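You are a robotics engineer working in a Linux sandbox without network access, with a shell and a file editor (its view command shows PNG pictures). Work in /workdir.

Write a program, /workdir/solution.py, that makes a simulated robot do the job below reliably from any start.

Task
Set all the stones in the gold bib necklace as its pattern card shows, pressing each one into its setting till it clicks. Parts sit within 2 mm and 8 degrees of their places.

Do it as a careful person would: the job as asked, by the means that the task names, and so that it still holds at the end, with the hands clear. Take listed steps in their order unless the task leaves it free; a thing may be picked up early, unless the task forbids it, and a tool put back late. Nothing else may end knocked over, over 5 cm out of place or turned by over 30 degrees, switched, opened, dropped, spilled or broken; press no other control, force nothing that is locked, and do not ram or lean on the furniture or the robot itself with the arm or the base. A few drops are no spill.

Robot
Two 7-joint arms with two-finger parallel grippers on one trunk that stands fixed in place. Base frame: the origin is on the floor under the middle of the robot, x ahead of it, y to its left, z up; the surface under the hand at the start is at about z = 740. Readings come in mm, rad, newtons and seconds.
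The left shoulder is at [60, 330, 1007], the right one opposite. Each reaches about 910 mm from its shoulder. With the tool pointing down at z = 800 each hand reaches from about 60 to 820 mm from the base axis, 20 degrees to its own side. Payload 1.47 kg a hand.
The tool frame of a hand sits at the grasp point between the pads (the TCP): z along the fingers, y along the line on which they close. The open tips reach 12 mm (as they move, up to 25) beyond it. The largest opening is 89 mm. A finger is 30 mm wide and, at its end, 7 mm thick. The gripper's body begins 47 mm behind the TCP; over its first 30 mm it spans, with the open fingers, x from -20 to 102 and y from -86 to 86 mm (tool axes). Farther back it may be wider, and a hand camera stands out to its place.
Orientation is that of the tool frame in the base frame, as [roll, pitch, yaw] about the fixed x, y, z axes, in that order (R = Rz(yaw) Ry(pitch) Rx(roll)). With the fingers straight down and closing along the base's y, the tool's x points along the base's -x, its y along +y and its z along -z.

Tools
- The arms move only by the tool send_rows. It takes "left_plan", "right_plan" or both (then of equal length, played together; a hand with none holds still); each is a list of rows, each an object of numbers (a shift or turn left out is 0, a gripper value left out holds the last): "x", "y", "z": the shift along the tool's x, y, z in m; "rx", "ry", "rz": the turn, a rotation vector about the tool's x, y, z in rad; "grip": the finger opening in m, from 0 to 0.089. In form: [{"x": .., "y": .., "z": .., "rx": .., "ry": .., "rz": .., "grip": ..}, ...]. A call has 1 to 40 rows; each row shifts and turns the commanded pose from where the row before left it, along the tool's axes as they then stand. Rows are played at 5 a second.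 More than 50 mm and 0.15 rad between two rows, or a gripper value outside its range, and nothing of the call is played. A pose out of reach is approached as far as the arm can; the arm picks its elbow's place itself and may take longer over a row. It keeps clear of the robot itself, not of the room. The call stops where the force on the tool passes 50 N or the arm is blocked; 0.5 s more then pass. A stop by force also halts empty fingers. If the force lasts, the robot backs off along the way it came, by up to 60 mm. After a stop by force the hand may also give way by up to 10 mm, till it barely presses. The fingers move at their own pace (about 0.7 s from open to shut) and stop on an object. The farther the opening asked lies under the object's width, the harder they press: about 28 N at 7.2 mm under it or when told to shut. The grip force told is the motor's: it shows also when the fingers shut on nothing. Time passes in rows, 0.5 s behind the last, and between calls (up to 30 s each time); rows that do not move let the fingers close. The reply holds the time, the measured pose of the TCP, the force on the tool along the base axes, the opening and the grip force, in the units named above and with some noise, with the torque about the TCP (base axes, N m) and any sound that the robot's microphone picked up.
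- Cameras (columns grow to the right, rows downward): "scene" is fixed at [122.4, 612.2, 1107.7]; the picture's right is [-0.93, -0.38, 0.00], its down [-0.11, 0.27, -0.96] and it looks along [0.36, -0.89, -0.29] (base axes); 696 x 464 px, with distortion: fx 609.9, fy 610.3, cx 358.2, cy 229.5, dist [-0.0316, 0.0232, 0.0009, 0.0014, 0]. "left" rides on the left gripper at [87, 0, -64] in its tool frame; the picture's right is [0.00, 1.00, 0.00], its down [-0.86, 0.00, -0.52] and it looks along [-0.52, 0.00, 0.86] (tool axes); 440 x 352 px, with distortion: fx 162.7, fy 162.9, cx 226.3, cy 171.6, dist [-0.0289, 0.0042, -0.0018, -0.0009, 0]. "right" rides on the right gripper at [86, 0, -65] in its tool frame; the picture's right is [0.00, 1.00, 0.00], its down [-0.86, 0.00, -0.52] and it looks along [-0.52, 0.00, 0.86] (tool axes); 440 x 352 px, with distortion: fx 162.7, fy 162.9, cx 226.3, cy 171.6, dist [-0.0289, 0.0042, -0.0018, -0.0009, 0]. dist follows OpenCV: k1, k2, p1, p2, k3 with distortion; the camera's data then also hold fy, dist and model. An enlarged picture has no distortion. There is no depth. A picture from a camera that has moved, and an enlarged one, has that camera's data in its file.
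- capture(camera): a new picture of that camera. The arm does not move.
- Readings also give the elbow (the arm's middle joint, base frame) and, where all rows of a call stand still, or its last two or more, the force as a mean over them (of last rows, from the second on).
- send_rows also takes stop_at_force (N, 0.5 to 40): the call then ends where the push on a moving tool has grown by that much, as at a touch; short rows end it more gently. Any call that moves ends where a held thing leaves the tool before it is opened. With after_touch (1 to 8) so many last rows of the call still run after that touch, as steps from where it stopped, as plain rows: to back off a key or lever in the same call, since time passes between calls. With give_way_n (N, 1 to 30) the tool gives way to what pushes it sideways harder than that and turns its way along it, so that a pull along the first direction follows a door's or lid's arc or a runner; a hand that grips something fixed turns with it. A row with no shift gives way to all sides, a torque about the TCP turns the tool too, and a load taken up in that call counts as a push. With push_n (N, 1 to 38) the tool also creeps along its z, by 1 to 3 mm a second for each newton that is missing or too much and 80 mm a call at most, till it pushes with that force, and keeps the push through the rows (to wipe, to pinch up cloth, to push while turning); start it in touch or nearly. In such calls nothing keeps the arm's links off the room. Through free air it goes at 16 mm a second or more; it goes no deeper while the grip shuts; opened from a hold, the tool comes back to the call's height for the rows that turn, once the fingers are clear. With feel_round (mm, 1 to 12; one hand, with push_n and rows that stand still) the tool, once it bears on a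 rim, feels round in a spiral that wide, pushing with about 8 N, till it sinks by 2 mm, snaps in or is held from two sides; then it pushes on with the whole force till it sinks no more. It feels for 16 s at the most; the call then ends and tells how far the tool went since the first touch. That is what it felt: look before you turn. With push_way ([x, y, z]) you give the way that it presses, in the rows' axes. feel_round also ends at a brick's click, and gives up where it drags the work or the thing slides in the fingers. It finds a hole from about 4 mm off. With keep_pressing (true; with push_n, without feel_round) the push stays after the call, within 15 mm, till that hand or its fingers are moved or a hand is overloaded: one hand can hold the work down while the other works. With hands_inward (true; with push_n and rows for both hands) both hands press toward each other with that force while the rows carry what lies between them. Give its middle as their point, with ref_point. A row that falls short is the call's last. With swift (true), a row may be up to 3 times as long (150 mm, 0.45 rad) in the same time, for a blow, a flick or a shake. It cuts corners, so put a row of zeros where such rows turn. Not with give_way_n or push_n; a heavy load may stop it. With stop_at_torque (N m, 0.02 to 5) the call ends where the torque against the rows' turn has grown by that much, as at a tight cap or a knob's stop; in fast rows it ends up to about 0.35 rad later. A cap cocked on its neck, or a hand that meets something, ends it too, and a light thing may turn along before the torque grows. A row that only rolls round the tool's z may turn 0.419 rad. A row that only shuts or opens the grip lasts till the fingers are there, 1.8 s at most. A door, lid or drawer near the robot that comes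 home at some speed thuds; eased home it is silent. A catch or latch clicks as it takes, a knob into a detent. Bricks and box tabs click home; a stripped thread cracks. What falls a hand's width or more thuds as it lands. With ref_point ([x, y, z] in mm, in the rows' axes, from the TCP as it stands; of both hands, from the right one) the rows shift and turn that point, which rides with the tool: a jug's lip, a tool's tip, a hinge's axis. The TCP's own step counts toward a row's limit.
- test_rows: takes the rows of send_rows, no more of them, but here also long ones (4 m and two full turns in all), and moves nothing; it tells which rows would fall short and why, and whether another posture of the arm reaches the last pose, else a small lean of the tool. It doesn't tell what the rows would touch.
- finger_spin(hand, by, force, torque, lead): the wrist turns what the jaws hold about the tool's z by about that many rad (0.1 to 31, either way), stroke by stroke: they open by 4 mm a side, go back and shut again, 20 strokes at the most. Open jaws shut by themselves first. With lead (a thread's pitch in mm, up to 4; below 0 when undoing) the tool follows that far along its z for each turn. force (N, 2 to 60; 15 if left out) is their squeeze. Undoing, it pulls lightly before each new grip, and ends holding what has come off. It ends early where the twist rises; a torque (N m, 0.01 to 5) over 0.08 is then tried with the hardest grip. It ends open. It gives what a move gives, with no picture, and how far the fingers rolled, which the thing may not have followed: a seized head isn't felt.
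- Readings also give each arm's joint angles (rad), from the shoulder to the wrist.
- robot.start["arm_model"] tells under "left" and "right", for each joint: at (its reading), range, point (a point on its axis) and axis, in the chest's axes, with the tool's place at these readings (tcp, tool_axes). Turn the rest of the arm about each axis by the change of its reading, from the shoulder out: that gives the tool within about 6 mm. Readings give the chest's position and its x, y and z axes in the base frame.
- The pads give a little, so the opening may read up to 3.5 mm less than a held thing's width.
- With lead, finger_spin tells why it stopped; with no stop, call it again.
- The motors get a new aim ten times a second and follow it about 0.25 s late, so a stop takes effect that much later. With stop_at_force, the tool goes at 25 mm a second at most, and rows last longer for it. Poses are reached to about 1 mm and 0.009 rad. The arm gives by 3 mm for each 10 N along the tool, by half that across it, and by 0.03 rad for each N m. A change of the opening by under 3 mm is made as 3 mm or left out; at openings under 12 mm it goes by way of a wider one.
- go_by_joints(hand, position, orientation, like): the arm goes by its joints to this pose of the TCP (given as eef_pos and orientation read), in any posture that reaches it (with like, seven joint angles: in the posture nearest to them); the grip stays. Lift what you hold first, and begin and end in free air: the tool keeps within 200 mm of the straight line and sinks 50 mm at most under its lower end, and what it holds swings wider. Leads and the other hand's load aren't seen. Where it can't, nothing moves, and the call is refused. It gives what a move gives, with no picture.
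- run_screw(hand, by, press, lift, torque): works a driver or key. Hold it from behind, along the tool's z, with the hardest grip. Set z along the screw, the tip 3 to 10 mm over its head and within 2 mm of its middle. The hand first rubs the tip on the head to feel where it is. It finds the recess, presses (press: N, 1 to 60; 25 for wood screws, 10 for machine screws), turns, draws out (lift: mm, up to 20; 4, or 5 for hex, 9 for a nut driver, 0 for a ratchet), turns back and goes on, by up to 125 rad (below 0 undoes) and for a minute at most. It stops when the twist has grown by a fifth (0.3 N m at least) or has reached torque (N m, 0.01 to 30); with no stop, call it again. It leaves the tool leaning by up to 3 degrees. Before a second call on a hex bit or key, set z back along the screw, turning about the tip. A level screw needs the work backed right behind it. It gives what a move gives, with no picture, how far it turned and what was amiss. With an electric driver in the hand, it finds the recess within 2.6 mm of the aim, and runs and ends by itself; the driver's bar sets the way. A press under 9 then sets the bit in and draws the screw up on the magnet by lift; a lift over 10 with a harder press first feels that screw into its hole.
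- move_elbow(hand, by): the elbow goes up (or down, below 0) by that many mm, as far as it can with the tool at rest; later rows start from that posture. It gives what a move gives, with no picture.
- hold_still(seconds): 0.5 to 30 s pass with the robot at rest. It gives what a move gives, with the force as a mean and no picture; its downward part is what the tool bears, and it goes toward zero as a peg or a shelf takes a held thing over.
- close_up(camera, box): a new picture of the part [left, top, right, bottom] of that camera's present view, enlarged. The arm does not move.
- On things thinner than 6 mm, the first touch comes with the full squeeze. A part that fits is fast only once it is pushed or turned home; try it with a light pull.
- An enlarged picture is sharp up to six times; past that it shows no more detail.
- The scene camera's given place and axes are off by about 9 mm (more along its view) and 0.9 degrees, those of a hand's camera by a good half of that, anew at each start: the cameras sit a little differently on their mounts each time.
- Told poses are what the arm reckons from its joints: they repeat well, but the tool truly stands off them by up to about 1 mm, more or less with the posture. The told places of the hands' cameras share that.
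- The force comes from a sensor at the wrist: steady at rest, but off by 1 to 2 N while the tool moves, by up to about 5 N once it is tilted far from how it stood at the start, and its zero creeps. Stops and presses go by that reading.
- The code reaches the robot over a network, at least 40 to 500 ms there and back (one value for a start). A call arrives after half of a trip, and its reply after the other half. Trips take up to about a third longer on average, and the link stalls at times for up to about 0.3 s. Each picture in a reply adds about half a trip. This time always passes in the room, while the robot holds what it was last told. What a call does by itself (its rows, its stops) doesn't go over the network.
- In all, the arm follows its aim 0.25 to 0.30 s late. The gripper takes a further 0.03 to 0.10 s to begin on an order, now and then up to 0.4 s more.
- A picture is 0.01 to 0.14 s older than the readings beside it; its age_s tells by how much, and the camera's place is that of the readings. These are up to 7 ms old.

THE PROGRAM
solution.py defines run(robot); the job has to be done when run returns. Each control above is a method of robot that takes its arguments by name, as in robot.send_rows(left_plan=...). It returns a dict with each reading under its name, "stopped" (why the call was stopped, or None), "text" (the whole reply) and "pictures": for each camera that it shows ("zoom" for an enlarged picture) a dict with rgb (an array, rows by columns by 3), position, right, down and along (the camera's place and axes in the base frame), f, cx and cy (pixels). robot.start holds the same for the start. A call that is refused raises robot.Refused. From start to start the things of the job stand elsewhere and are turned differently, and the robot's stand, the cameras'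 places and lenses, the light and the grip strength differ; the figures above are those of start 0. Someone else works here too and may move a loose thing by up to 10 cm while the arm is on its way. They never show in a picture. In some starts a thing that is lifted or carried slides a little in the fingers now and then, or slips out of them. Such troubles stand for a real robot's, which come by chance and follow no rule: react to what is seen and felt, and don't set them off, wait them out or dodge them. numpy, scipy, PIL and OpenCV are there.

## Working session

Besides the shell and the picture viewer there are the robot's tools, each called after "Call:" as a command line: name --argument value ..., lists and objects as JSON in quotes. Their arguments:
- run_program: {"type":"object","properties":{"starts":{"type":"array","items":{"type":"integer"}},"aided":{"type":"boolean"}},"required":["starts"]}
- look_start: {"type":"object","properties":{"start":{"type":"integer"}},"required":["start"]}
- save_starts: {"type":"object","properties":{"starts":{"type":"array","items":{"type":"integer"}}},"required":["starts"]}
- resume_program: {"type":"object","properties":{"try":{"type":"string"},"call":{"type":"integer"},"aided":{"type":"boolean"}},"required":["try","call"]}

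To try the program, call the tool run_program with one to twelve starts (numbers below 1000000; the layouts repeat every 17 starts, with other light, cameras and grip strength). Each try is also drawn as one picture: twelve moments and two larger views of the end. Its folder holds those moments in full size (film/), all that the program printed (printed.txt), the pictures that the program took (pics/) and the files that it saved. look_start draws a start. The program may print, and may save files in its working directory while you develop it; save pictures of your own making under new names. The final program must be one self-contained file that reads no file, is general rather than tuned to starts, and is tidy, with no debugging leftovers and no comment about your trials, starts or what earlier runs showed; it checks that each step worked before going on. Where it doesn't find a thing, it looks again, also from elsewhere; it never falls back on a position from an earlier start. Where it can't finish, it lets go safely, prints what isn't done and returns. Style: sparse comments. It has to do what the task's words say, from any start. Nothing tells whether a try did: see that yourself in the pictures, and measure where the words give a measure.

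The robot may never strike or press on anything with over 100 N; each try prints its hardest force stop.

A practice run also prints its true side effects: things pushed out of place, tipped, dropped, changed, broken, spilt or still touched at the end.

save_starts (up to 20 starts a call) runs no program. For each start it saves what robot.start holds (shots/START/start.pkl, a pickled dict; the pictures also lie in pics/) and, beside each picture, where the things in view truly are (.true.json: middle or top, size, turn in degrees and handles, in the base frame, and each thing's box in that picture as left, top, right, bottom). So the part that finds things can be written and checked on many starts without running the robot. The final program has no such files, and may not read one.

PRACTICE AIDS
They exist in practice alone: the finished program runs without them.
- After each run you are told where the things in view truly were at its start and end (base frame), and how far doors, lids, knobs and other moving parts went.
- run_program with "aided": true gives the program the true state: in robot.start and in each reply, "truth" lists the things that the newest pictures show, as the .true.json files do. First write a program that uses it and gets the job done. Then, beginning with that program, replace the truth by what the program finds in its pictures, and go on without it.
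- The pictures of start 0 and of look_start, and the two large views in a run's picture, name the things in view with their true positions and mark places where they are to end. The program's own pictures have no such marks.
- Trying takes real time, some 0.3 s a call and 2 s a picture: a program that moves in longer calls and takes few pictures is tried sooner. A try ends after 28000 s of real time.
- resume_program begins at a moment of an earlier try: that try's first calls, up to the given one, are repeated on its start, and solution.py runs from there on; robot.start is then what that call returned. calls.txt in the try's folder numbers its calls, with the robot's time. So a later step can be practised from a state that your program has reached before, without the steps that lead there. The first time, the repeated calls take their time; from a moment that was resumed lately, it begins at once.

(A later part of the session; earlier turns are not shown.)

View /tmp/m.png

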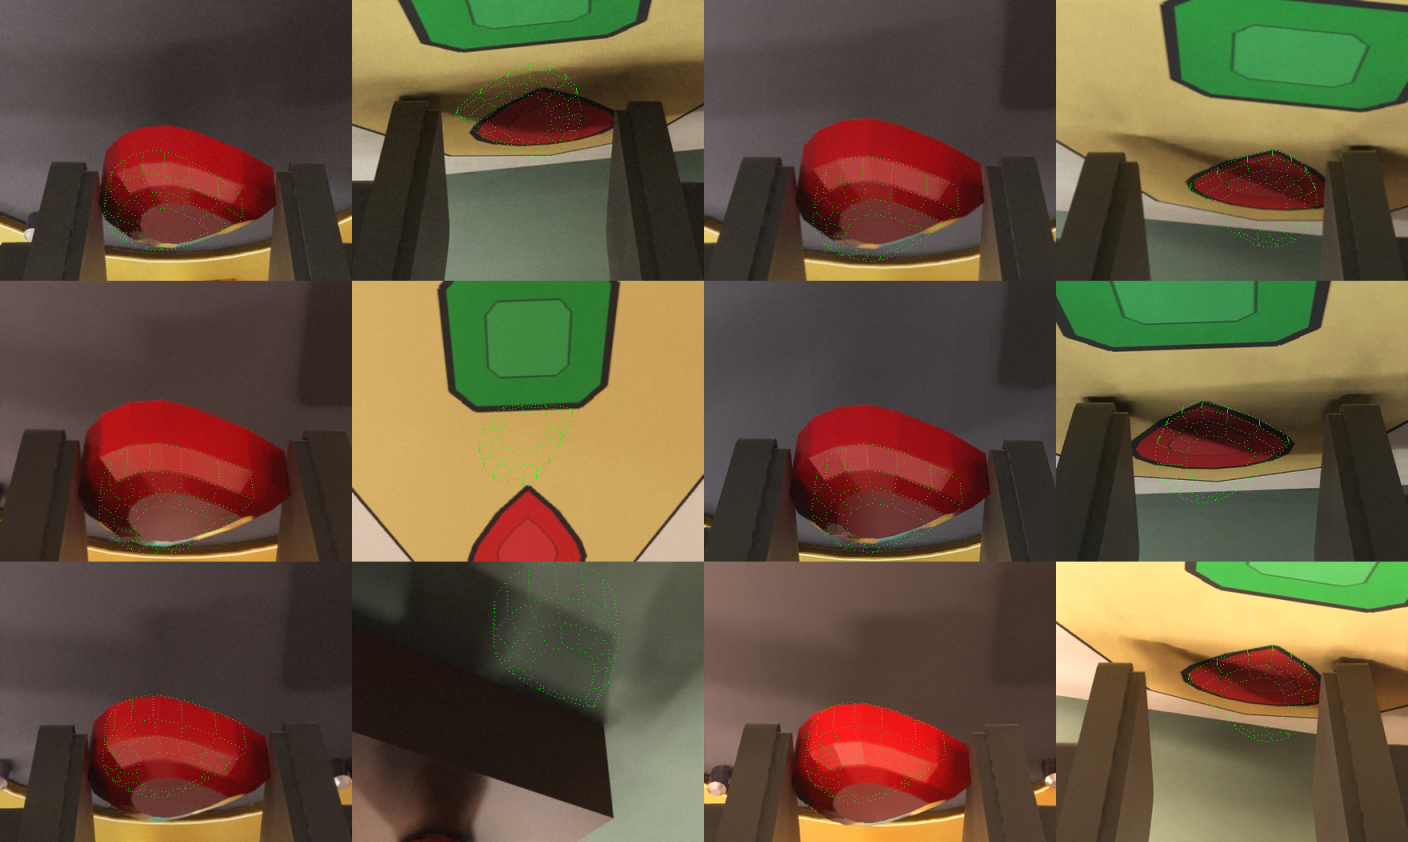

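```bash
cd /workdir; wc -l dev/src/*; cat dev/build.sh; cat dev/logwrap.py; cat dev/src/a_base.py dev/src/b_model.py dev/src/c_arm.py
```

```text
   46 dev/src/a_base.py
  101 dev/src/b_model.py
  186 dev/src/c_arm.py
  110 dev/src/d_view.py
   99 dev/src/e_bib.py
   52 dev/src/f_card.py
  117 dev/src/g_stones.py
   94 dev/src/h_plan.py
  341 dev/src/i_job.py
 1146 total
#!/bin/bash
cd /workdir; cat dev/src/*.py $1 dev/logwrap.py > solution.py; python3 -c "import ast;ast.parse(open('solution.py').read())"; python3 -m pyflakes solution.py 2>/dev/null


import pickle as _pk, traceback as _tb, time as _tm
np.set_printoptions(suppress=True, precision=2, linewidth=250)
_NOTES = []
class _Log:
    def __init__(s, robot):
        s._r = robot; s.start = robot.start; s.Refused = robot.Refused; s.log = [('start:', {}, robot.start)]; s.tag = ''; s.clock = 0
    def __getattr__(s, name):
        def call(**kw):
            o = getattr(s._r, name)(**kw)
            s.log.append((name + ':' + s.tag, kw, o)); s.clock = o.get('clock', s.clock)
            st = o.get('stopped')
            if st and "row's line" not in st: note('STOP', name, st[:200])
            if o.get('heard'): note('HEARD', o['heard'])
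            if name == 'go_by_joints': note('swivel', np.array(o['right_joint angles']) - kw['like'], np.array(o['right_eef_pos']) - kw['position'], o['right_elbow'])
            return o
        return call
def note(*a, view=None, cut=None, pose=None):
    f = lambda x: f'{x:.3f}' if isinstance(x, float) else str(x)
    line = f'[{len(_R.log) - 1} {_R.clock:.0f}s] ' + ' '.join(f(x) for x in a)
    _NOTES.append(dict(call=len(_R.log) - 1, a=a, cut=cut and cut.name, pose=pose and (pose.pos, pose.rot), cam=view and (view.pose.pos, view.pose.rot, view.tool.pos, view.tool.rot)))
    open('notes.txt', 'a').write(line + '\n')
_run = run
def run(robot):
    global _R
    _R = r = _Log(robot)
    try:
        _run(r)
    except Exception:
        print(_tb.format_exc()[-1500:])
    finally:
        for n, kw, o in r.log:
            for p in o.get('pictures', {}).values():
                p['png'] = cv2.imencode('.png', p.pop('rgb'))[1]
        _pk.dump(r.log, open('log.pkl', 'wb')); _pk.dump(_NOTES, open('notes.pkl', 'wb'))
        E = np.array([o['right_elbow'] for _, _, o in r.log if 'right_elbow' in o])
        print('calls', len(r.log), 'clock', r.clock, 'elbow y', E[:, 1].min(), E[:, 1].max(), 'cpu', round(_tm.process_time()))
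"""Sets the stones of the bib necklace as its pattern card shows. Units: mm, rad, N."""
from dataclasses import dataclass

import cv2
import numpy as np
from scipy import ndimage, optimize
from scipy.spatial.transform import Rotation

UP = np.array([0., 0., 1.])
TABLE = 740.
DEG = np.pi / 180


class Trouble(Exception):
    pass


def unit(v):
    return v / np.linalg.norm(v, axis=-1, keepdims=True)


def wrap(angle, period=2 * np.pi):
    return (angle + period / 2) % period - period / 2


def rotation(vector):
    return cv2.Rodrigues(np.asarray(vector, float))[0]


def spin(angle):
    return rotation(angle * UP)


def level(angle):
    return np.array([np.cos(angle), np.sin(angle), 0.])


def at_height(points, z):
    points = np.asarray(points, float)[..., :2]
    return np.concatenate([points, np.full(points.shape[:-1] + (1,), z)], -1)


def attitude(heading, lean=0.):
    """Tool axes with the camera's side facing `heading` and raised by `lean`; the jaws close level."""
    return Rotation.from_euler('ZXY', [heading, np.pi, lean]).as_matrix()


# ---------------------------------------------------------------- the parts
# The bib's frame: origin in the middle of the neck opening, x away from the pendant, z on the plate.

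STONE_HEIGHT = 11.45
CROWN = ((0., 1.), (7.5, 1.), (10.1, 0.8), (STONE_HEIGHT, 0.52))
PLATE = 3.0
RIM = 3.4
RESTING = 1.8
SEATED = 0.5


def mirrored(half):
    half = np.array(half, float)
    return np.vstack([half, half[half[:, 1] > 0][::-1] * [1, -1]])


def ellipse(a, b, corners=16, phase=0.):
    angles = phase + np.arange(corners) * 2 * np.pi / corners
    return np.c_[a * np.cos(angles), b * np.sin(angles)]


def square(half, flat=0.7):
    return half * mirrored([(1, flat), (flat, 1), (-flat, 1), (-1, flat)])


class Cut:
    """A stone's shape: its outline, how often it repeats in a turn, and the lines the jaws can hold it on."""

    def __init__(self, name, outline, repeats, holds, poor_holds=()):
        self.name, self.outline, self.period = name, outline, 2 * np.pi / repeats
        self.holds, self.sure = np.r_[holds, poor_holds] * DEG, len(holds)
        rings = np.array([at_height(outline * scale, z) for z, scale in CROWN])
        self.corners = rings.reshape(-1, 3)
        ahead = np.roll(rings, -1, 1)
        facets = unit(np.cross(ahead[:-1] - rings[:-1], rings[1:] - rings[:-1]))
        lid = np.tile(UP, (1, len(outline), 1))
        faces = np.concatenate([-lid, facets, lid])
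        edges = [np.stack([rings, ahead, faces[:-1], faces[1:]], 2),
                 np.stack([rings[:-1], rings[1:], facets, np.roll(facets, 1, 1)], 2)]
        edges = np.concatenate(edges).reshape(-1, 4, 3)
        lengths = np.linalg.norm(edges[:, 1] - edges[:, 0], axis=1)
        counts = np.maximum(1, (lengths / 0.9).astype(int))
        shares = np.concatenate([(np.arange(n) + 1) / (n + 1) for n in counts])
        edges = edges.repeat(counts, 0)
        self.points = edges[:, 0] + shares[:, None] * (edges[:, 1] - edges[:, 0])
        self.tangents = unit(edges[:, 1] - edges[:, 0])
        self.faces = edges[:, 2:]

    def width(self, angle):
        return np.ptp(self.outline @ level(angle)[:2])


ANY_WAY = np.arange(0.5, 8) * 22.5
SMALL_ROUND = Cut('small round', ellipse(8, 8), 16, ANY_WAY)
BIG_ROUND = Cut('big round', ellipse(9.5, 9.5), 16, ANY_WAY)
OVAL = Cut('oval', ellipse(11, 8), 2, [90], [0])
HEXAGON = Cut('hexagon', ellipse(11, 11, 6, np.pi / 6), 6, (0, 60, 120))
SMALL_SQUARE = Cut('small square', square(8), 4, (0, 90), (45, 135))
BIG_SQUARE = Cut('big square', square(10), 4, (0, 90), (45, 135))
TEARDROP = Cut('teardrop', mirrored([(14.1, 0), (8.6, 4.45), (2.35, 8.05), (-2.9, 10), (-7.1, 9.55), (-10.7, 7.45),
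                                     (-13.15, 4.05), (-14.05, 0)]), 1, [90], [0])

# Cut, distance from the neck's middle and bearing. Those that the jaws can hold in fewest ways come first.
LAYOUT = ((HEXAGON, 82, 0), (BIG_SQUARE, 116, 0), (OVAL, 116, 19), (OVAL, 116, -19), (TEARDROP, 155, 0),
          (SMALL_SQUARE, 82, 46), (SMALL_SQUARE, 82, -46), (BIG_ROUND, 82, 23), (BIG_ROUND, 82, -23),
          (SMALL_ROUND, 116, 38), (SMALL_ROUND, 116, -38), (SMALL_ROUND, 82, 69), (SMALL_ROUND, 82, -69))
SEATS = [np.array([-r * np.cos(a * DEG), r * np.sin(a * DEG), 0.]) for _, r, a in LAYOUT]
BIB_EDGE = mirrored([(-9.24, 71.17), (-26.91, 92.67), (-48.41, 86.97), (-68.00, 83.41), (-96.37, 86.52),
                     (-112.98, 67.53), (-125.45, 47.39), (-139.03, 26.67), (-170.09, 14.46), (-176.3, 0)])
NECK_EDGE = np.array([63.75 * level(a * DEG)[:2] - [0.65, 0] for a in range(260, 99, -5)])
BIB_OUTLINE = np.vstack([BIB_EDGE, NECK_EDGE])
BIB_MIDDLE = np.array([-85., 0., 0.])


@dataclass
class Pose:
    pos: np.ndarray
    rot: np.ndarray

    def __call__(self, points):
        return np.asarray(points) @ self.rot.T + self.pos

    def __matmul__(self, other):
        return Pose(self(other.pos), self.rot @ other.rot)

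    def inverse(self):
        return Pose(-self.pos @ self.rot, self.rot.T)

    @property
    def yaw(self):
        return np.arctan2(self.rot[1, 0], self.rot[0, 0])

    @property
    def tilt(self):
        return np.arccos(np.clip(self.rot[2, 2], -1, 1))


def standing(x, y, z, yaw):
    return Pose(np.array([x, y, z], float), spin(yaw))


# ---------------------------------------------------------------- the arm
# An aim is [x, y, z, heading, lean] of the right hand.

TIP = 25.
CAMERA_AT = np.array([86.2, 0., -65.])
SHOULDER = np.array([60., -330., 1007.])
HEADING_LIMIT = 112 * DEG


def tool_at(aim):
    return Pose(np.array(aim[:3]), attitude(*aim[3:]))


def turn_between(first, second):
    return Rotation.from_matrix(first.T @ second).as_rotvec()


def route(aims, step=30., eased=True):
    """The aims of the rows that lead along straight legs from the first aim to the last."""
    rows = []
    for start, goal in zip(aims, aims[1:]):
        span = goal - start
        rolls_only = not span[:3].any() and not start[4] and not goal[4]
        count = max(np.linalg.norm(span[:3]) / step, np.hypot(*span[3:]) / (0.24 if rolls_only else 0.095))
        shares = np.linspace(0, 1, int(np.ceil(count)) + 1)[1:]
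        rows += [start + span * (share ** 2 * (3 - 2 * share) if eased else share) for share in shares]
    return rows


class Linkage:
    """The arm's joints, to foresee where a move takes the elbow."""

    def __init__(self, start):
        model, chest = start['arm_model']['right'], np.array(start['chest position'])
        self.zero, self.limits = np.array(model['at']), np.array(model['range']).T
        self.points, self.axes = model['point'] + chest, unit(np.array(model['axis']))
        self.tool = Pose(model['tcp'] + chest, Rotation.from_matrix(np.transpose(model['tool_axes'])).as_matrix())
        self.limits[:, [0, 2]] = [[-1.35], [1.35]]
        self.elbow_limit = SHOULDER[1] - 5

    def place(self, joints):
        frame, points, axes = Pose(np.zeros(3), np.eye(3)), [], []
        for point, axis, angle in zip(self.points, self.axes, joints - self.zero):
            points.append(frame(point))
            axes.append(frame.rot @ axis)
            turn = rotation(axis * angle)
            frame = frame @ Pose(point - turn @ point, turn)
        tool = frame @ self.tool
        return tool, np.hstack([np.cross(axes, tool.pos - points), axes]).T, points[3]

    def reach(self, joints, goal):
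        for _ in range(2):
            tool, jacobian, _ = self.place(joints)
            change = np.linalg.pinv(jacobian) @ np.r_[goal.pos - tool.pos, tool.rot @ turn_between(tool.rot, goal.rot)]
            joints = joints + change / max(1., np.abs(change).max() / 0.4)
        return joints

    def ease(self, joints):
        """How far the elbow and the joints are from their limits, in mm or the like."""
        _, side, height = self.place(joints)[2]
        travel = np.minimum(joints - self.limits[0], self.limits[1] - joints).min()
        return min(side - self.elbow_limit, -130 - side, height - 1030, 100 * travel - 5)

    def outlook(self, joints, rows):
        """How many of the rows can be played at ease, and the least ease on the way."""
        least = self.ease(joints)
        floor = min(0, least - 3)
        for count in range(0, len(rows), 2):
            joints = self.reach(joints, tool_at(rows[min(count + 1, len(rows) - 1)]))
            least = min(least, self.ease(joints))
            if least < floor:
                return count, least
        return len(rows), least

    def swings(self, joints):
        """Runs of postures that swing the elbow round with the tool at rest."""
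        tool, jacobian, _ = self.place(joints)
        for sign in (1, -1):
            way, postures = sign * np.linalg.svd(jacobian)[2][-1], [joints]
            for _ in range(12):
                idle = np.linalg.svd(self.place(postures[-1])[1])[2][-1]
                way = idle * np.sign(idle @ way)
                postures.append(self.reach(postures[-1] + 0.2 * way, tool))
                if self.ease(postures[-1]) < min(self.ease(joints), 0) - 8:
                    break
                yield postures[:0:-3][::-1]

    def prepare(self, joints, rows):
        """The swing to make first, and how many of the rows to play before looking ahead again."""
        count, least = self.outlook(joints, rows)
        if count == len(rows) and least > -10:
            return [], count
        best, swing = max(((self.outlook(run[-1], rows), run) for run in self.swings(joints)),
                          key=lambda option: option[0], default=((0, 0), []))
        if best > (count, least) and (best[0] == len(rows) or count == 0):
            return swing, max(best[0], 4)
        return [], max(count, 4)


class Arm:
    def __init__(self, robot):
        self.robot = robot
        self.linkage = Linkage(robot.start)
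        self.clicked = self.pressing = False
        self.read(robot.start)
        self.adopt_reading()

    def read(self, reply):
        self.pos = np.array(reply['right_eef_pos'], float)
        self.rot = Rotation.from_euler('xyz', reply['right_orientation']).as_matrix()
        self.force = np.array(reply.get('right_mean force', reply['right_contact_force']), float)
        self.width = reply['right_gripper_width']
        self.joints = np.array(reply['right_joint angles'])
        self.clicked |= any(sound in str(reply.get('heard')) for sound in ('snap', 'click'))

    def adopt_reading(self):
        heading = np.arctan2(self.rot[0, 1], -self.rot[1, 1])
        heading = wrap(heading + self.joints[6]) - self.joints[6]
        self.aim = np.r_[self.pos, heading, np.arctan2(self.rot[2, 0], -self.rot[2, 2])]
        self.aim_rot = self.rot

    def play(self, aims, grip=None, feel=None):
        """Sends one row for each aim. Returns False if the arm was stopped or fell short."""
        rows, start = [], self.aim
        for aim in aims:
            rot = attitude(*aim[3:])
            change = np.r_[self.aim_rot.T @ (aim - self.aim)[:3] / 1000, turn_between(self.aim_rot, rot)]
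            rows.append(dict(zip(('x', 'y', 'z', 'rx', 'ry', 'rz'), change.round(7).tolist())))
            if grip is not None:
                rows[-1]['grip'] = float(np.clip(grip, 0, 88)) / 1000
            self.aim, self.aim_rot = aim, rot
        options = {'stop_at_force': feel} if feel else {}
        for first in range(0, len(rows), 40):
            reply = self.robot.send_rows(right_plan=rows[first:first + 40], **options)
            self.read(reply)
            if reply['stopped']:
                break
        span = self.aim - start
        if reply['stopped'] and "row's line" in reply['stopped'] and np.abs(span[3:]).max() < 0.02:
            way = unit(span[:3])
            self.aim = np.r_[start[:3] + way * (way @ (self.pos - start[:3])), self.aim[3:]]
        elif reply['stopped'] or (not self.pressing and (np.linalg.norm(self.pos - self.aim[:3]) > 5 or
                                                        np.linalg.norm(turn_between(self.rot, self.aim_rot)) > 0.05)):
            self.adopt_reading()
        else:
            return True
        return False

    def move(self, goal, grip=None, step=30., feel=None, rest=0):
        return self.play(route([self.aim, goal], step, not feel) + [goal] * rest or [goal], grip, feel)

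    def go(self, *aims, grip=None):
        """Goes through free air along the aims, with the elbow kept in."""
        rows = route([self.aim, *aims]) + [aims[-1]]
        while rows:
            swing, count = self.linkage.prepare(self.joints, rows)
            for posture in swing:
                try:
                    self.read(self.robot.go_by_joints(
                        hand='right', position=self.aim[:3].tolist(), like=posture.tolist(),
                        orientation=Rotation.from_matrix(self.aim_rot).as_euler('xyz').tolist()))
                except self.robot.Refused:
                    break
            if not self.play(rows[:count], grip):
                return False
            rows = rows[count:]
        return True

    def shift(self, by, **options):
        return self.move(self.aim + np.r_[by, 0, 0], **options)

    def grip(self, width):
        return self.move(self.aim, width, rest=1)

    def touch(self, depth, force=3., step=1.):
        """Sinks by up to `depth`; tells whether it met something."""
        return not self.shift(-depth * UP, step=step, feel=force)

    def settle(self, pos, within=0.45):
        """Works off the joints' play until the tool stands over `pos`."""
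        for _ in range(3):
            miss = at_height(pos - self.pos, 0.)
            if np.linalg.norm(miss) < within:
                break
            self.shift(0.8 * miss)
```

```bash
cd /workdir; cat dev/src/d_view.py dev/src/e_bib.py dev/src/f_card.py
```

```text
# ---------------------------------------------------------------- the hand camera

class View:
    """A picture with its camera. `mount` is the camera's shift and turn against its told place."""

    def __init__(self, picture, told, mount):
        self.rgb, self.told = picture.get('rgb'), told
        self.focus = np.array([picture['f'], picture.get('fy', picture['f'])])
        self.centre = np.array([picture['cx'], picture['cy']])
        self.dist = picture.get('dist')
        self.remount(mount)

    def remount(self, mount):
        self.pose = self.told @ Pose(mount[:3], rotation(mount[3:]))

    def project(self, points):
        seen = (points - self.pose.pos) @ self.pose.rot
        flat = seen[..., :2] / np.maximum(seen[..., 2:], 1.)
        if self.dist is not None:
            k1, k2, p1, p2, _ = self.dist
            x, y = flat[..., 0], flat[..., 1]
            r = np.minimum(x * x + y * y, 9.)
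            gain = 1 + r * (k1 + r * k2)
            flat = np.stack([x * gain + 2 * p1 * x * y + p2 * (r + 2 * x * x),
                             y * gain + 2 * p2 * x * y + p1 * (r + 2 * y * y)], -1)
        return self.centre + self.focus * flat

    def ground(self, pixels, z):
        """Where the rays of an enlarged picture meet the height z."""
        rays = at_height((pixels - self.centre) / self.focus, 1.) @ self.pose.rot.T
        return self.pose.pos + rays * (z - self.pose.pos[2]) / np.minimum(rays[..., 2:], -1e-3)

    def shows(self, pixels):
        return ((pixels > 2) & (pixels < np.array(self.rgb.shape[1::-1]) - 3)).all(-1)

    def mask(self, *bodies):
        """The pixels that these convex bodies cover."""
        mask = np.zeros(self.rgb.shape[:2], np.uint8)
        for corners in bodies:
            pixels = np.clip(self.project(corners), -9999, 9999).round().astype(np.int32)
            cv2.fillConvexPoly(mask, cv2.convexHull(pixels), 1)
        return mask


def sample(image, pixels):
    """Bilinear values at a line or grid of pixels."""
    grid = np.atleast_2d(pixels).astype(np.float32).reshape(len(pixels), -1, 2)
    values = cv2.remap(image, grid, None, cv2.INTER_LINEAR)
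    return values.reshape(pixels.shape[:-1] + image.shape[2:])


def box(x, y, z):
    return np.array([(a, b, c) for a in x for b in y for c in z], float)


def told_pose(picture):
    axes = np.array([picture['right'], picture['down'], picture['along']], float).T
    return Pose(np.array(picture['position'], float), Rotation.from_matrix(axes).as_matrix())


class Eye:
    def __init__(self, robot, arm):
        self.robot, self.arm = robot, arm
        self.lens = robot.start['pictures']['right']
        self.on_tool = Pose(CAMERA_AT, arm.rot.T @ told_pose(self.lens).rot)
        self.mount = np.zeros(6)
        self.offset = np.zeros(3)

    def look(self, points=None):
        """A picture, enlarged to frame the points if there are any."""
        tool = Pose(self.arm.pos, self.arm.rot)
        if points is None:
            picture = self.robot.capture(camera='right')['pictures']['right']
        else:
            pixels = View(self.lens, tool @ self.on_tool, self.mount).project(points)
            size = np.array(self.lens['rgb'].shape[1::-1])
            low, high = np.clip([pixels.min(0), pixels.max(0)], 0, size)
            half = size / 2 * np.clip(((high - low) / size).max(), 0.17, 0.9)
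            middle = np.clip((low + high) / 2, half, size - half)
            frame = np.r_[middle - half, middle + half].round().astype(int).tolist()
            picture = self.robot.close_up(camera='right', box=frame)['pictures']['zoom']
        told = told_pose(picture)
        told.pos -= self.offset
        view = View(picture, told, self.mount)
        view.tool, view.reading = told @ self.on_tool.inverse(), tool.pos
        view.free = 1 - view.mask(*(view.tool(part) for part in finger_shapes(self.arm.width)))
        return view

    def register(self, views):
        """Makes the camera's told places agree with the readings of the tool."""
        axes = np.vstack([np.c_[view.tool.rot, np.eye(3)] for view in views])
        gaps = np.concatenate([view.tool.pos - view.reading for view in views])
        own, common = np.linalg.lstsq(axes, gaps, rcond=0.02)[0].reshape(2, 3)
        self.on_tool.pos = self.on_tool.pos + own
        self.offset = self.offset + common
        for view in views:
            view.told.pos -= common


def finger_shapes(opening):
    """Bodies that hold the fingers and their links, in the tool's frame, with a little to spare."""
    inner, shapes = opening / 2 - 1, []
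    for side in (1, -1):
        shapes.append(box((-16, 16), side * np.array([inner, inner + 9]), (-25, TIP + 1)))
        shapes.append(box((-16, 16), side * np.array([inner, inner + 17]), (-25, 13)))
        shapes.append(np.vstack([box((-16, 16), side * np.array([inner, inner + 20]), [-12]),
                                 box((-8, 8), side * np.array([0, 56 + opening / 3]), [-45])]))
    return shapes + [box((-25, 25), (-55, 55), (-60, -45))]


# ---------------------------------------------------------------- finding the bib

def edge_samples(corners, keep_off):
    points, normals = [], []
    for a, b in zip(corners[:-1], corners[1:]):
        way = unit(b - a)
        steps = np.arange(keep_off, np.linalg.norm(b - a) - keep_off, 1.)
        points.append(a + steps[:, None] * way)
        normals.append(np.tile([way[1], -way[0]], (len(steps), 1)))
    return at_height(np.vstack(points), 0.), at_height(np.vstack(normals), 0.)


EDGE_POINTS, EDGE_NORMALS = (np.vstack(part) for part in zip(edge_samples(BIB_EDGE[1:-1], 2.),
                                                             edge_samples(NECK_EDGE[1:-1], 0.3)))
EDGE_GLOW = 0.28  # pixels by which a bright edge seems to stand out


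def spot_bib(view, z=TABLE + 22, cell=3.):
    """Matches the bright bib on its dark board anywhere in a picture. Gives the match and the pose."""
    corner = view.pose.pos[:2] - 150 * cell
    grid = at_height(corner + cell * np.moveaxis(np.mgrid[:300, :300], 0, -1), z)
    pixels = view.project(grid)
    plan = np.sqrt(sample(view.rgb, pixels)[..., 0].astype(np.float32))
    plan[sample(view.free, pixels) == 0] = plan.mean()
    plan += np.indices(plan.shape).sum(0) % 2 * 0.5
    best = (-1., None)
    for yaw in np.arange(0, 360, 4) * DEG:
        outline = (at_height(BIB_OUTLINE, 0.) - BIB_MIDDLE) @ spin(yaw).T / cell + 45
        shape = np.zeros((91, 91), np.uint8)
        cv2.fillPoly(shape, [(16 * outline[:, 1::-1]).round().astype(np.int32)], 1, shift=4)
        near = cv2.dilate(shape, cv2.getStructuringElement(cv2.MORPH_ELLIPSE, (13, 13)))
        match = cv2.matchTemplate(plan, shape.astype(np.float32), cv2.TM_CCOEFF_NORMED, mask=near.astype(np.float32))
        row, column = np.unravel_index(match.argmax(), match.shape)
        if match.max() > best[0]:
            best = (match.max(), Pose(grid[row + 45, column + 45] - spin(yaw) @ BIB_MIDDLE, spin(yaw)))
    return best


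def find_bib_edge(view, bib, reach):
    """Pixels of the bib's edge where it faces away from the camera, with the index of their model points."""
    points, normals = bib(EDGE_POINTS), EDGE_NORMALS @ bib.rot.T
    pixels = view.project(points)
    along = unit(view.project(points + np.cross(UP, normals)) - pixels)
    outward = view.project(points + normals) - pixels
    outward -= along * (outward * along).sum(1, keepdims=True)
    limit = np.clip(reach * np.linalg.norm(outward, axis=1), 2., 25.)
    steps = np.arange(-29, 29.1, 0.25)
    lines = pixels[:, None] + steps[:, None] * unit(outward)[:, None]
    red = sample(cv2.GaussianBlur(view.rgb[..., 0].astype(np.float32), (0, 0), 0.5), lines)
    inside, outside = red[:, :-24], red[:, 24:]
    drop = (red[:, 8:-16] - red[:, 16:-8]) / (inside + outside + 40)
    drop[np.abs(steps[12:-12]) > limit[:, None]] = 0
    rows, peak = np.arange(len(points)), drop.argmax(1)
    inside, outside = inside[rows, peak], outside[rows, peak]
    window = red[rows[:, None], peak[:, None] + np.arange(25)]
    share = np.clip((window - outside[:, None]) / np.maximum(inside - outside, 1)[:, None], 0, 1)
    found = pixels + (steps[peak] + 0.25 * (share.sum(1) - 0.5))[:, None] * unit(outward)
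    good = (((points - view.pose.pos) * normals).sum(1) > 0) & (inside > 1.35 * outside + 12)
    good &= view.shows(lines[rows, peak]) & view.shows(lines[rows, peak + 24])
    good &= sample(cv2.erode(view.free, np.ones((7, 7), np.uint8)), found) > 0
    return rows[good], found[good]



def edge_misses(view, bib, index, pixels):
    points = bib(EDGE_POINTS[index])
    seen = view.project(points)
    along = unit(view.project(points + 0.1 * np.cross(UP, EDGE_NORMALS[index] @ bib.rot.T)) - seen)
    return ((pixels - seen) * along[:, ::-1] * [-1, 1]).sum(1) - EDGE_GLOW


def fit_bib(views, bib, mount, reaches, calibrate=False):
    """Fits the bib's place, and with `calibrate` the camera's mount, to the bib's edge in the views.

    Gives both, and the number of edge points that agree in the poorest view.
    """
    def apply(values):
        for view in views:
            view.remount(mount + values[3:9] * [1, 1, 1, 0.01, 0.01, 0.01])
        return [standing(*(bib.pos + np.r_[values[:2], 0] + sway), bib.yaw + values[2] / 100)
                for sway in values[9:].reshape(-1, 3)]

    def misses(values):
        return [edge_misses(view, pose, *edge) for view, pose, edge in zip(views, apply(values), edges)]

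    def cost(values):
        miss = np.concatenate(misses(values)) / (reach / 2)
        priors = np.r_[0.1, 0.1, 0.1, np.repeat([0.1, 0.5] if calibrate else [1e3, 1e3], 3),
                       np.full(3 * len(views), 3. if reach < 2 else 100.)]
        return np.r_[np.sign(miss) * np.sqrt(np.log1p(miss ** 2)) * reach / 2, priors * values]

    values = np.zeros(9 + 3 * len(views))
    for reach in reaches:
        edges = [find_bib_edge(view, pose, reach) for view, pose in zip(views, apply(values))]
        values = optimize.least_squares(cost, values, max_nfev=15).x
    agreeing = min((np.abs(miss) < 0.7).sum() for miss in misses(values))
    fitted = standing(*(bib.pos + np.r_[values[:2], 0]), bib.yaw + values[2] / 100)
    return fitted, mount + values[3:9] * [1, 1, 1, 0.01, 0.01, 0.01], agreeing

# ---------------------------------------------------------------- reading the card

def tint(rgb, white):
    """A colour without its brightness and without the cast of the light."""
    rgb = (np.asarray(rgb, float) + 4) / white
    return rgb / rgb.max(-1, keepdims=True)


def whitening(mask):
    """The affine map that takes a round unit blob to the mask's mean and spread."""
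    points = np.argwhere(mask)[:, ::-1]
    values, axes = np.linalg.eigh(np.cov(points.T))
    return np.vstack([np.c_[axes * np.sqrt(values) @ axes.T, points.mean(0)], [0, 0, 1]])


def read_card(rgb):
    """Finds the drawn bib in an upright picture. Gives the paper's colour and the tint at each seat, or None."""
    def drawn(points):
        return np.array([120., 20.]) - np.asarray(points, float)[:, 1::-1]

    shape = np.zeros((220, 240), np.float32)
    cv2.fillPoly(shape, [drawn(BIB_OUTLINE).round().astype(np.int32)], 1)
    pierced = shape.copy()
    for (cut, *_), seat in zip(LAYOUT, SEATS):
        cv2.fillPoly(pierced, [drawn(cut.outline + seat[:2]).round().astype(np.int32)], 0)
    red, green, blue = np.moveaxis(cv2.GaussianBlur(rgb, (0, 0), 0.8).astype(float) + 1, 2, 0)
    best, best_warp = 0.85, None
    for limit in (0.5, 0.58, 0.66, 0.74):
        yellow = (blue < limit * green) & (green > 0.78 * red) & (green < 1.08 * red)
        labels, _ = ndimage.label(ndimage.binary_fill_holes(ndimage.binary_closing(yellow, iterations=4)))
        for label in np.flatnonzero(np.bincount(labels.ravel())[1:] > 1500) + 1:
            blob = labels == label
            warp = (whitening(blob) @ np.linalg.inv(whitening(shape))).astype(np.float32)
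            try:
                for model, seen, blur in ((shape, blob, 31), (pierced, yellow, 31), (pierced, yellow, 9)):
                    match, warp = cv2.findTransformECC(model, seen.astype(np.float32), warp, cv2.MOTION_HOMOGRAPHY,
                                                       (3, 40, 1e-5), None, blur)
            except cv2.error:
                continue
            ends = cv2.perspectiveTransform(drawn(BIB_EDGE)[None], warp)[0]
            if match > best and (ends > -3).all() and (ends < np.array(rgb.shape[1::-1]) + 3).all():
                best, best_warp = match, warp
    if best_warp is None:
        return None
    flat = cv2.warpPerspective(rgb, best_warp, shape.shape[::-1], flags=cv2.INTER_LINEAR | cv2.WARP_INVERSE_MAP)
    spots = drawn(np.vstack([[-35, 0, 0], SEATS])).round().astype(int)
    paper, *colours = (np.median(flat[y - 3:y + 4, x - 3:x + 4], (0, 1)) for x, y in spots)
    if paper.min() < 90:
        return None
    return paper / paper.max(), tint(colours, paper)
```

```bash
cd /workdir; cat dev/src/g_stones.py dev/src/h_plan.py
```

```text
# ---------------------------------------------------------------- seeing stones

class Edges:
    """The edges in a picture, to which a stone's facets can be fitted."""

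    def __init__(self, view):
        self.view = view
        image = cv2.GaussianBlur(np.log(view.rgb.astype(np.float32) + 12), (0, 0), 0.9)
        dx, dy = (cv2.Sobel(image, cv2.CV_32F, *order) / 8 for order in ((1, 0), (0, 1)))
        size = np.sqrt((dx * dx + dy * dy).sum(2)) + 1e-6
        strength = size / (size + 0.03) * size / cv2.dilate(size, np.ones((5, 5), np.uint8)) * view.free
        self.field = np.dstack([(dy * dy - dx * dx).sum(2), -2 * (dx * dy).sum(2)]) * (strength / size ** 2)[..., None]

    def blurred(self, sigma):
        return cv2.GaussianBlur(self.field, (0, 0), sigma)

    def scale(self, pos):
        return self.view.focus[0] / max((pos - self.view.pose.pos) @ self.view.pose.rot[:, 2], 30.)

    def wire(self, cut, pose):
        """The visible points of a stone's edges, each with its weighted, doubled direction in the picture."""
        sight = unit(pose.inverse()(self.view.pose.pos) - cut.points)
        facing = (cut.faces * sight[:, None]).sum(2)
        seen = facing.max(1) > 0.02
        points = cut.points[seen]
        pixels = self.view.project(pose(points))
        run = (self.view.project(pose(points + 0.1 * cut.tangents[seen])) - pixels) @ [1, 1j]
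        weight = np.abs(run) * np.where(facing[seen].min(1) < 0.02, 2., 1.)
        weight *= 0.3 + 0.7 * sample(self.view.free, pixels)
        way = (run / (np.abs(run) + 1e-9)) ** 2 * weight / weight.sum()
        return points, np.c_[way.real, way.imag]

    def score(self, cut, pose):
        points, way = self.wire(cut, pose)
        return (sample(self.field, self.view.project(pose(points))) * way).sum()

    def slide(self, cut, poses, reach):
        """Slides each pose about on its own height. Gives them where they match best, the best first."""
        shrink = min(1., 2. / self.scale(poses[0].pos))
        field = cv2.resize(self.blurred(0.9 / shrink), None, fx=shrink, fy=shrink, interpolation=cv2.INTER_AREA)
        span = int(reach * self.scale(poses[0].pos) * shrink) + 1
        pad = span + 60
        field = np.pad(field, ((pad, pad), (pad, pad), (0, 0)))
        found = []
        for pose in poses:
            points, way = self.wire(cut, pose)
            cells = ((self.view.project(pose(points)) + 0.5) * shrink + pad).astype(int)[:, ::-1]
            low, high = cells.min(0), cells.max(0) + 1
            if (low < span).any() or (high + span > field.shape[:2]).any():
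                continue
            shape = np.zeros((*(high - low), 2), np.float32)
            np.add.at(shape, tuple((cells - low).T), way)
            match = cv2.matchTemplate(field[low[0] - span:high[0] + span, low[1] - span:high[1] + span],
                                      shape, cv2.TM_CCORR)
            shift = (np.array(cv2.minMaxLoc(match)[3]) - span) / shrink
            middle = pose(STONE_HEIGHT / 2 * UP)
            moved = self.view.ground(self.view.project(middle) + shift, middle[2])
            found.append((match.max(), Pose(pose.pos + moved - middle, pose.rot)))
        return [pose for _, pose in sorted(found, key=lambda item: -item[0])]

    def refine(self, cut, pose, free='xyr', blurs=(0.35, 0.12)):
        """Fits the pose in x, y, r (yaw), d (distance from the camera) and a, b (tilt). Gives score and pose."""
        middle = STONE_HEIGHT / 2 * UP
        moves = dict(zip('xyzabr', np.diag([1, 1, 1, 0.1, 0.1, 0.1])))
        moves['d'] = np.r_[4 * unit(pose(middle) - self.view.pose.pos), 0, 0, 0]
        basis = np.array([moves[name] for name in free])
        for blur in blurs:
            field = self.blurred(max(0.6, blur * self.scale(pose.pos)))
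            points, way = self.wire(cut, pose)

            def moved(values):
                change = values @ basis
                rot = rotation(change[3:]) @ pose.rot
                return Pose(pose(middle) + change[:3] - rot @ middle, rot)

            def misfit(values):
                return -(sample(field, self.view.project(moved(values)(points))) * way).sum()

            simplex = np.vstack([np.zeros(len(free)), 1.5 * blur * np.eye(len(free))])
            pose = moved(optimize.minimize(misfit, simplex[0], method='Nelder-Mead', options=dict(
                initial_simplex=simplex, xatol=0.1 * blur, fatol=1e-3, maxfev=400)).x)
        return self.score(cut, pose), pose

    def find(self, cut, pos, reach, heights=(0.,), yaws=None):
        """The best fit of an upright stone near `pos`."""
        if yaws is None:
            yaws = np.arange(0, cut.period - 0.01, 7.5 * DEG)
        sight = pos - self.view.pose.pos
        poses = [Pose(pos + sight * rise / sight[2], spin(yaw)) for rise in heights for yaw in yaws]
        free = 'xyrd' if len(heights) > 1 else 'xyr'
        fits = [self.refine(cut, pose, free) for pose in self.slide(cut, poses, reach)[:3]]
        return max(fits, key=lambda fit: fit[0], default=(0., poses[0]))


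def blobs(view, z):
    """Pixels of stone-sized patches that differ from what lies all round them."""
    scale = view.focus[0] / (view.pose.pos[2] - z)
    image = np.log(cv2.GaussianBlur(view.rgb.astype(np.float32), (0, 0), 2.2 * scale) + 12)
    contrasts = []
    for angle in np.arange(12) * np.pi / 6:
        shift = np.c_[np.eye(2), 18 * scale * level(angle)[:2]]
        beside = cv2.warpAffine(image, shift, image.shape[1::-1], borderMode=cv2.BORDER_REPLICATE)
        brighter = (image - beside).mean(2)
        contrasts.append(np.linalg.norm(image - beside - brighter[..., None], axis=2) + 0.8 * np.maximum(brighter, 0))
    contrast = cv2.GaussianBlur(np.sort(contrasts, 0)[1], (0, 0), 2.5 * scale) * view.free
    peaks = (contrast == ndimage.maximum_filter(contrast, int(24 * scale))) & (contrast > 0.11)
    return np.argwhere(peaks)[:, ::-1].astype(float)


def colour_of(view, cut, pose):
    inside = view.mask(pose(0.8 * cut.corners + UP)) & view.free
    pixels = view.rgb[inside > 0].astype(float)
    if not len(pixels):
        return np.ones(3)
    return np.median(pixels / (pixels.sum(1, keepdims=True) + 1), 0) * np.median(pixels.sum(1))


# ---------------------------------------------------------------- choosing grasps

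CRUISE = TABLE + 73
LEANS = np.array([0, -10, 10, -15, 15, -20, 20, -25, 25]) * DEG


@dataclass
class Stone:
    cut: Cut
    pose: Pose
    colour: np.ndarray
    score: float


@dataclass
class Grasp:
    aim: np.ndarray
    width: float
    final: bool = False

    def above(self):
        return np.r_[self.aim[:2], max(CRUISE, self.aim[2] + 15), self.aim[3:]]


def hand_corners(opening):
    knuckle = 56 + 0.34 * opening
    return np.vstack([box((-16, 16), (-knuckle, knuckle), [-48]), box((-38, 38), (-52, 52), (-60, -150)),
                      box([-57], (-30, 30), (-78, -122)), box((75, 111), (-21, 21), (-60, -100)),
                      at_height(ellipse(53, 53, 8), -170.)])


class Room:
    """Where the hand may be: over the ground that the stones lie on, short of the card and within reach."""

    def __init__(self, bib, stones):
        self.bib = bib
        sides = sorted([stone.pose.pos[1] for stone in stones] + 2 * [bib.pos[1] - 150, bib.pos[1] + 150])
        self.right, self.left = sides[1] - 40, sides[-2] + 40

    def spare(self, aim, opening):
        tool = tool_at(aim)
        corners = tool(hand_corners(opening))
        x, y, z = corners.T
        wrist = tool(-247 * UP)
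        stretch = wrist - SHOULDER
        stretch -= 76 * unit(stretch - tool.rot[:, 2] * (stretch @ tool.rot[:, 2]))
        stretch = np.linalg.norm(stretch)
        return min(min(y.min(), tool(-205 * UP)[1] - 110) - min(self.right, aim[1] - 25),
                   max(self.left, aim[1] + 25) - y[z < TABLE + 140].max(initial=-np.inf),
                   (80 + 0.6 * (z - TABLE) - self.bib.inverse()(corners)[:, 0]).min(),
                   2 * (z.min() - TABLE - 40), 642 - stretch, stretch - 165)


def finger_gap(pos, heading, opening, outlines):
    """The gap between the fingertips round `pos` and the nearest of the outlines' points."""
    if not len(outlines):
        return np.inf
    local = np.abs((outlines - pos) @ spin(heading))
    return np.maximum(local[:, 0] - 16, local[:, 1] - opening / 2 - 7.5).min()


def outlines_of(placed):
    return np.vstack([np.zeros((0, 3))] + [pose(cut.points[cut.points[:, 2] < 0.1]) for cut, pose in placed])


def grasps(stone, leans):
    """Each way to hold a stone with the fingertips just clear of the ground, and how much it is disliked."""
    for rank, hold in enumerate(stone.cut.holds):
        for side in (1, -1):
            heading = wrap(stone.pose.yaw + hold + side * np.pi / 2)
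            if abs(heading) > HEADING_LIMIT:
                continue
            for lean in leans:
                rise = 1.3 + 7 * np.sin(abs(lean)) if lean else 3.
                pos = stone.pose.pos + rise * UP - attitude(heading, lean) @ [-8 * np.sign(lean), 0, TIP]
                yield Grasp(np.r_[pos, heading, lean], stone.cut.width(hold)), 4. * (rank >= stone.cut.sure)


def choose_grasp(stone, others, room, now, seat, neighbours):
    """The best grasp for a stone. It is final if the stone can go to its seat without being put down."""
    around, beside = outlines_of(others), outlines_of(neighbours)
    on_board = stone.pose.pos[2] > TABLE + 15
    options = []
    for grasp, cost in grasps(stone, [0.] if on_board else LEANS):
        heading, lean = grasp.aim[3:]
        cost += 25 * abs(lean) + abs(heading - now[3]) + 2 * max(0, -room.spare(grasp.aim, grasp.width + 8))
        cost += 6 * max(0, 2 - finger_gap(stone.pose.pos, heading, grasp.width + 8, around))
        heading += wrap(seat.yaw - stone.pose.yaw, stone.cut.period)
        direct = 3 * abs(heading) + 6 * max(0, 2.5 - finger_gap(seat.pos, heading, grasp.width + 4, beside))
        detour = 100 + 10 * abs(heading) if on_board else 6
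        grasp.final = not lean and abs(heading) < HEADING_LIMIT and direct < detour
        options.append((cost + (direct if grasp.final else detour), grasp))
    return min(options, key=lambda option: option[0])[1]
```

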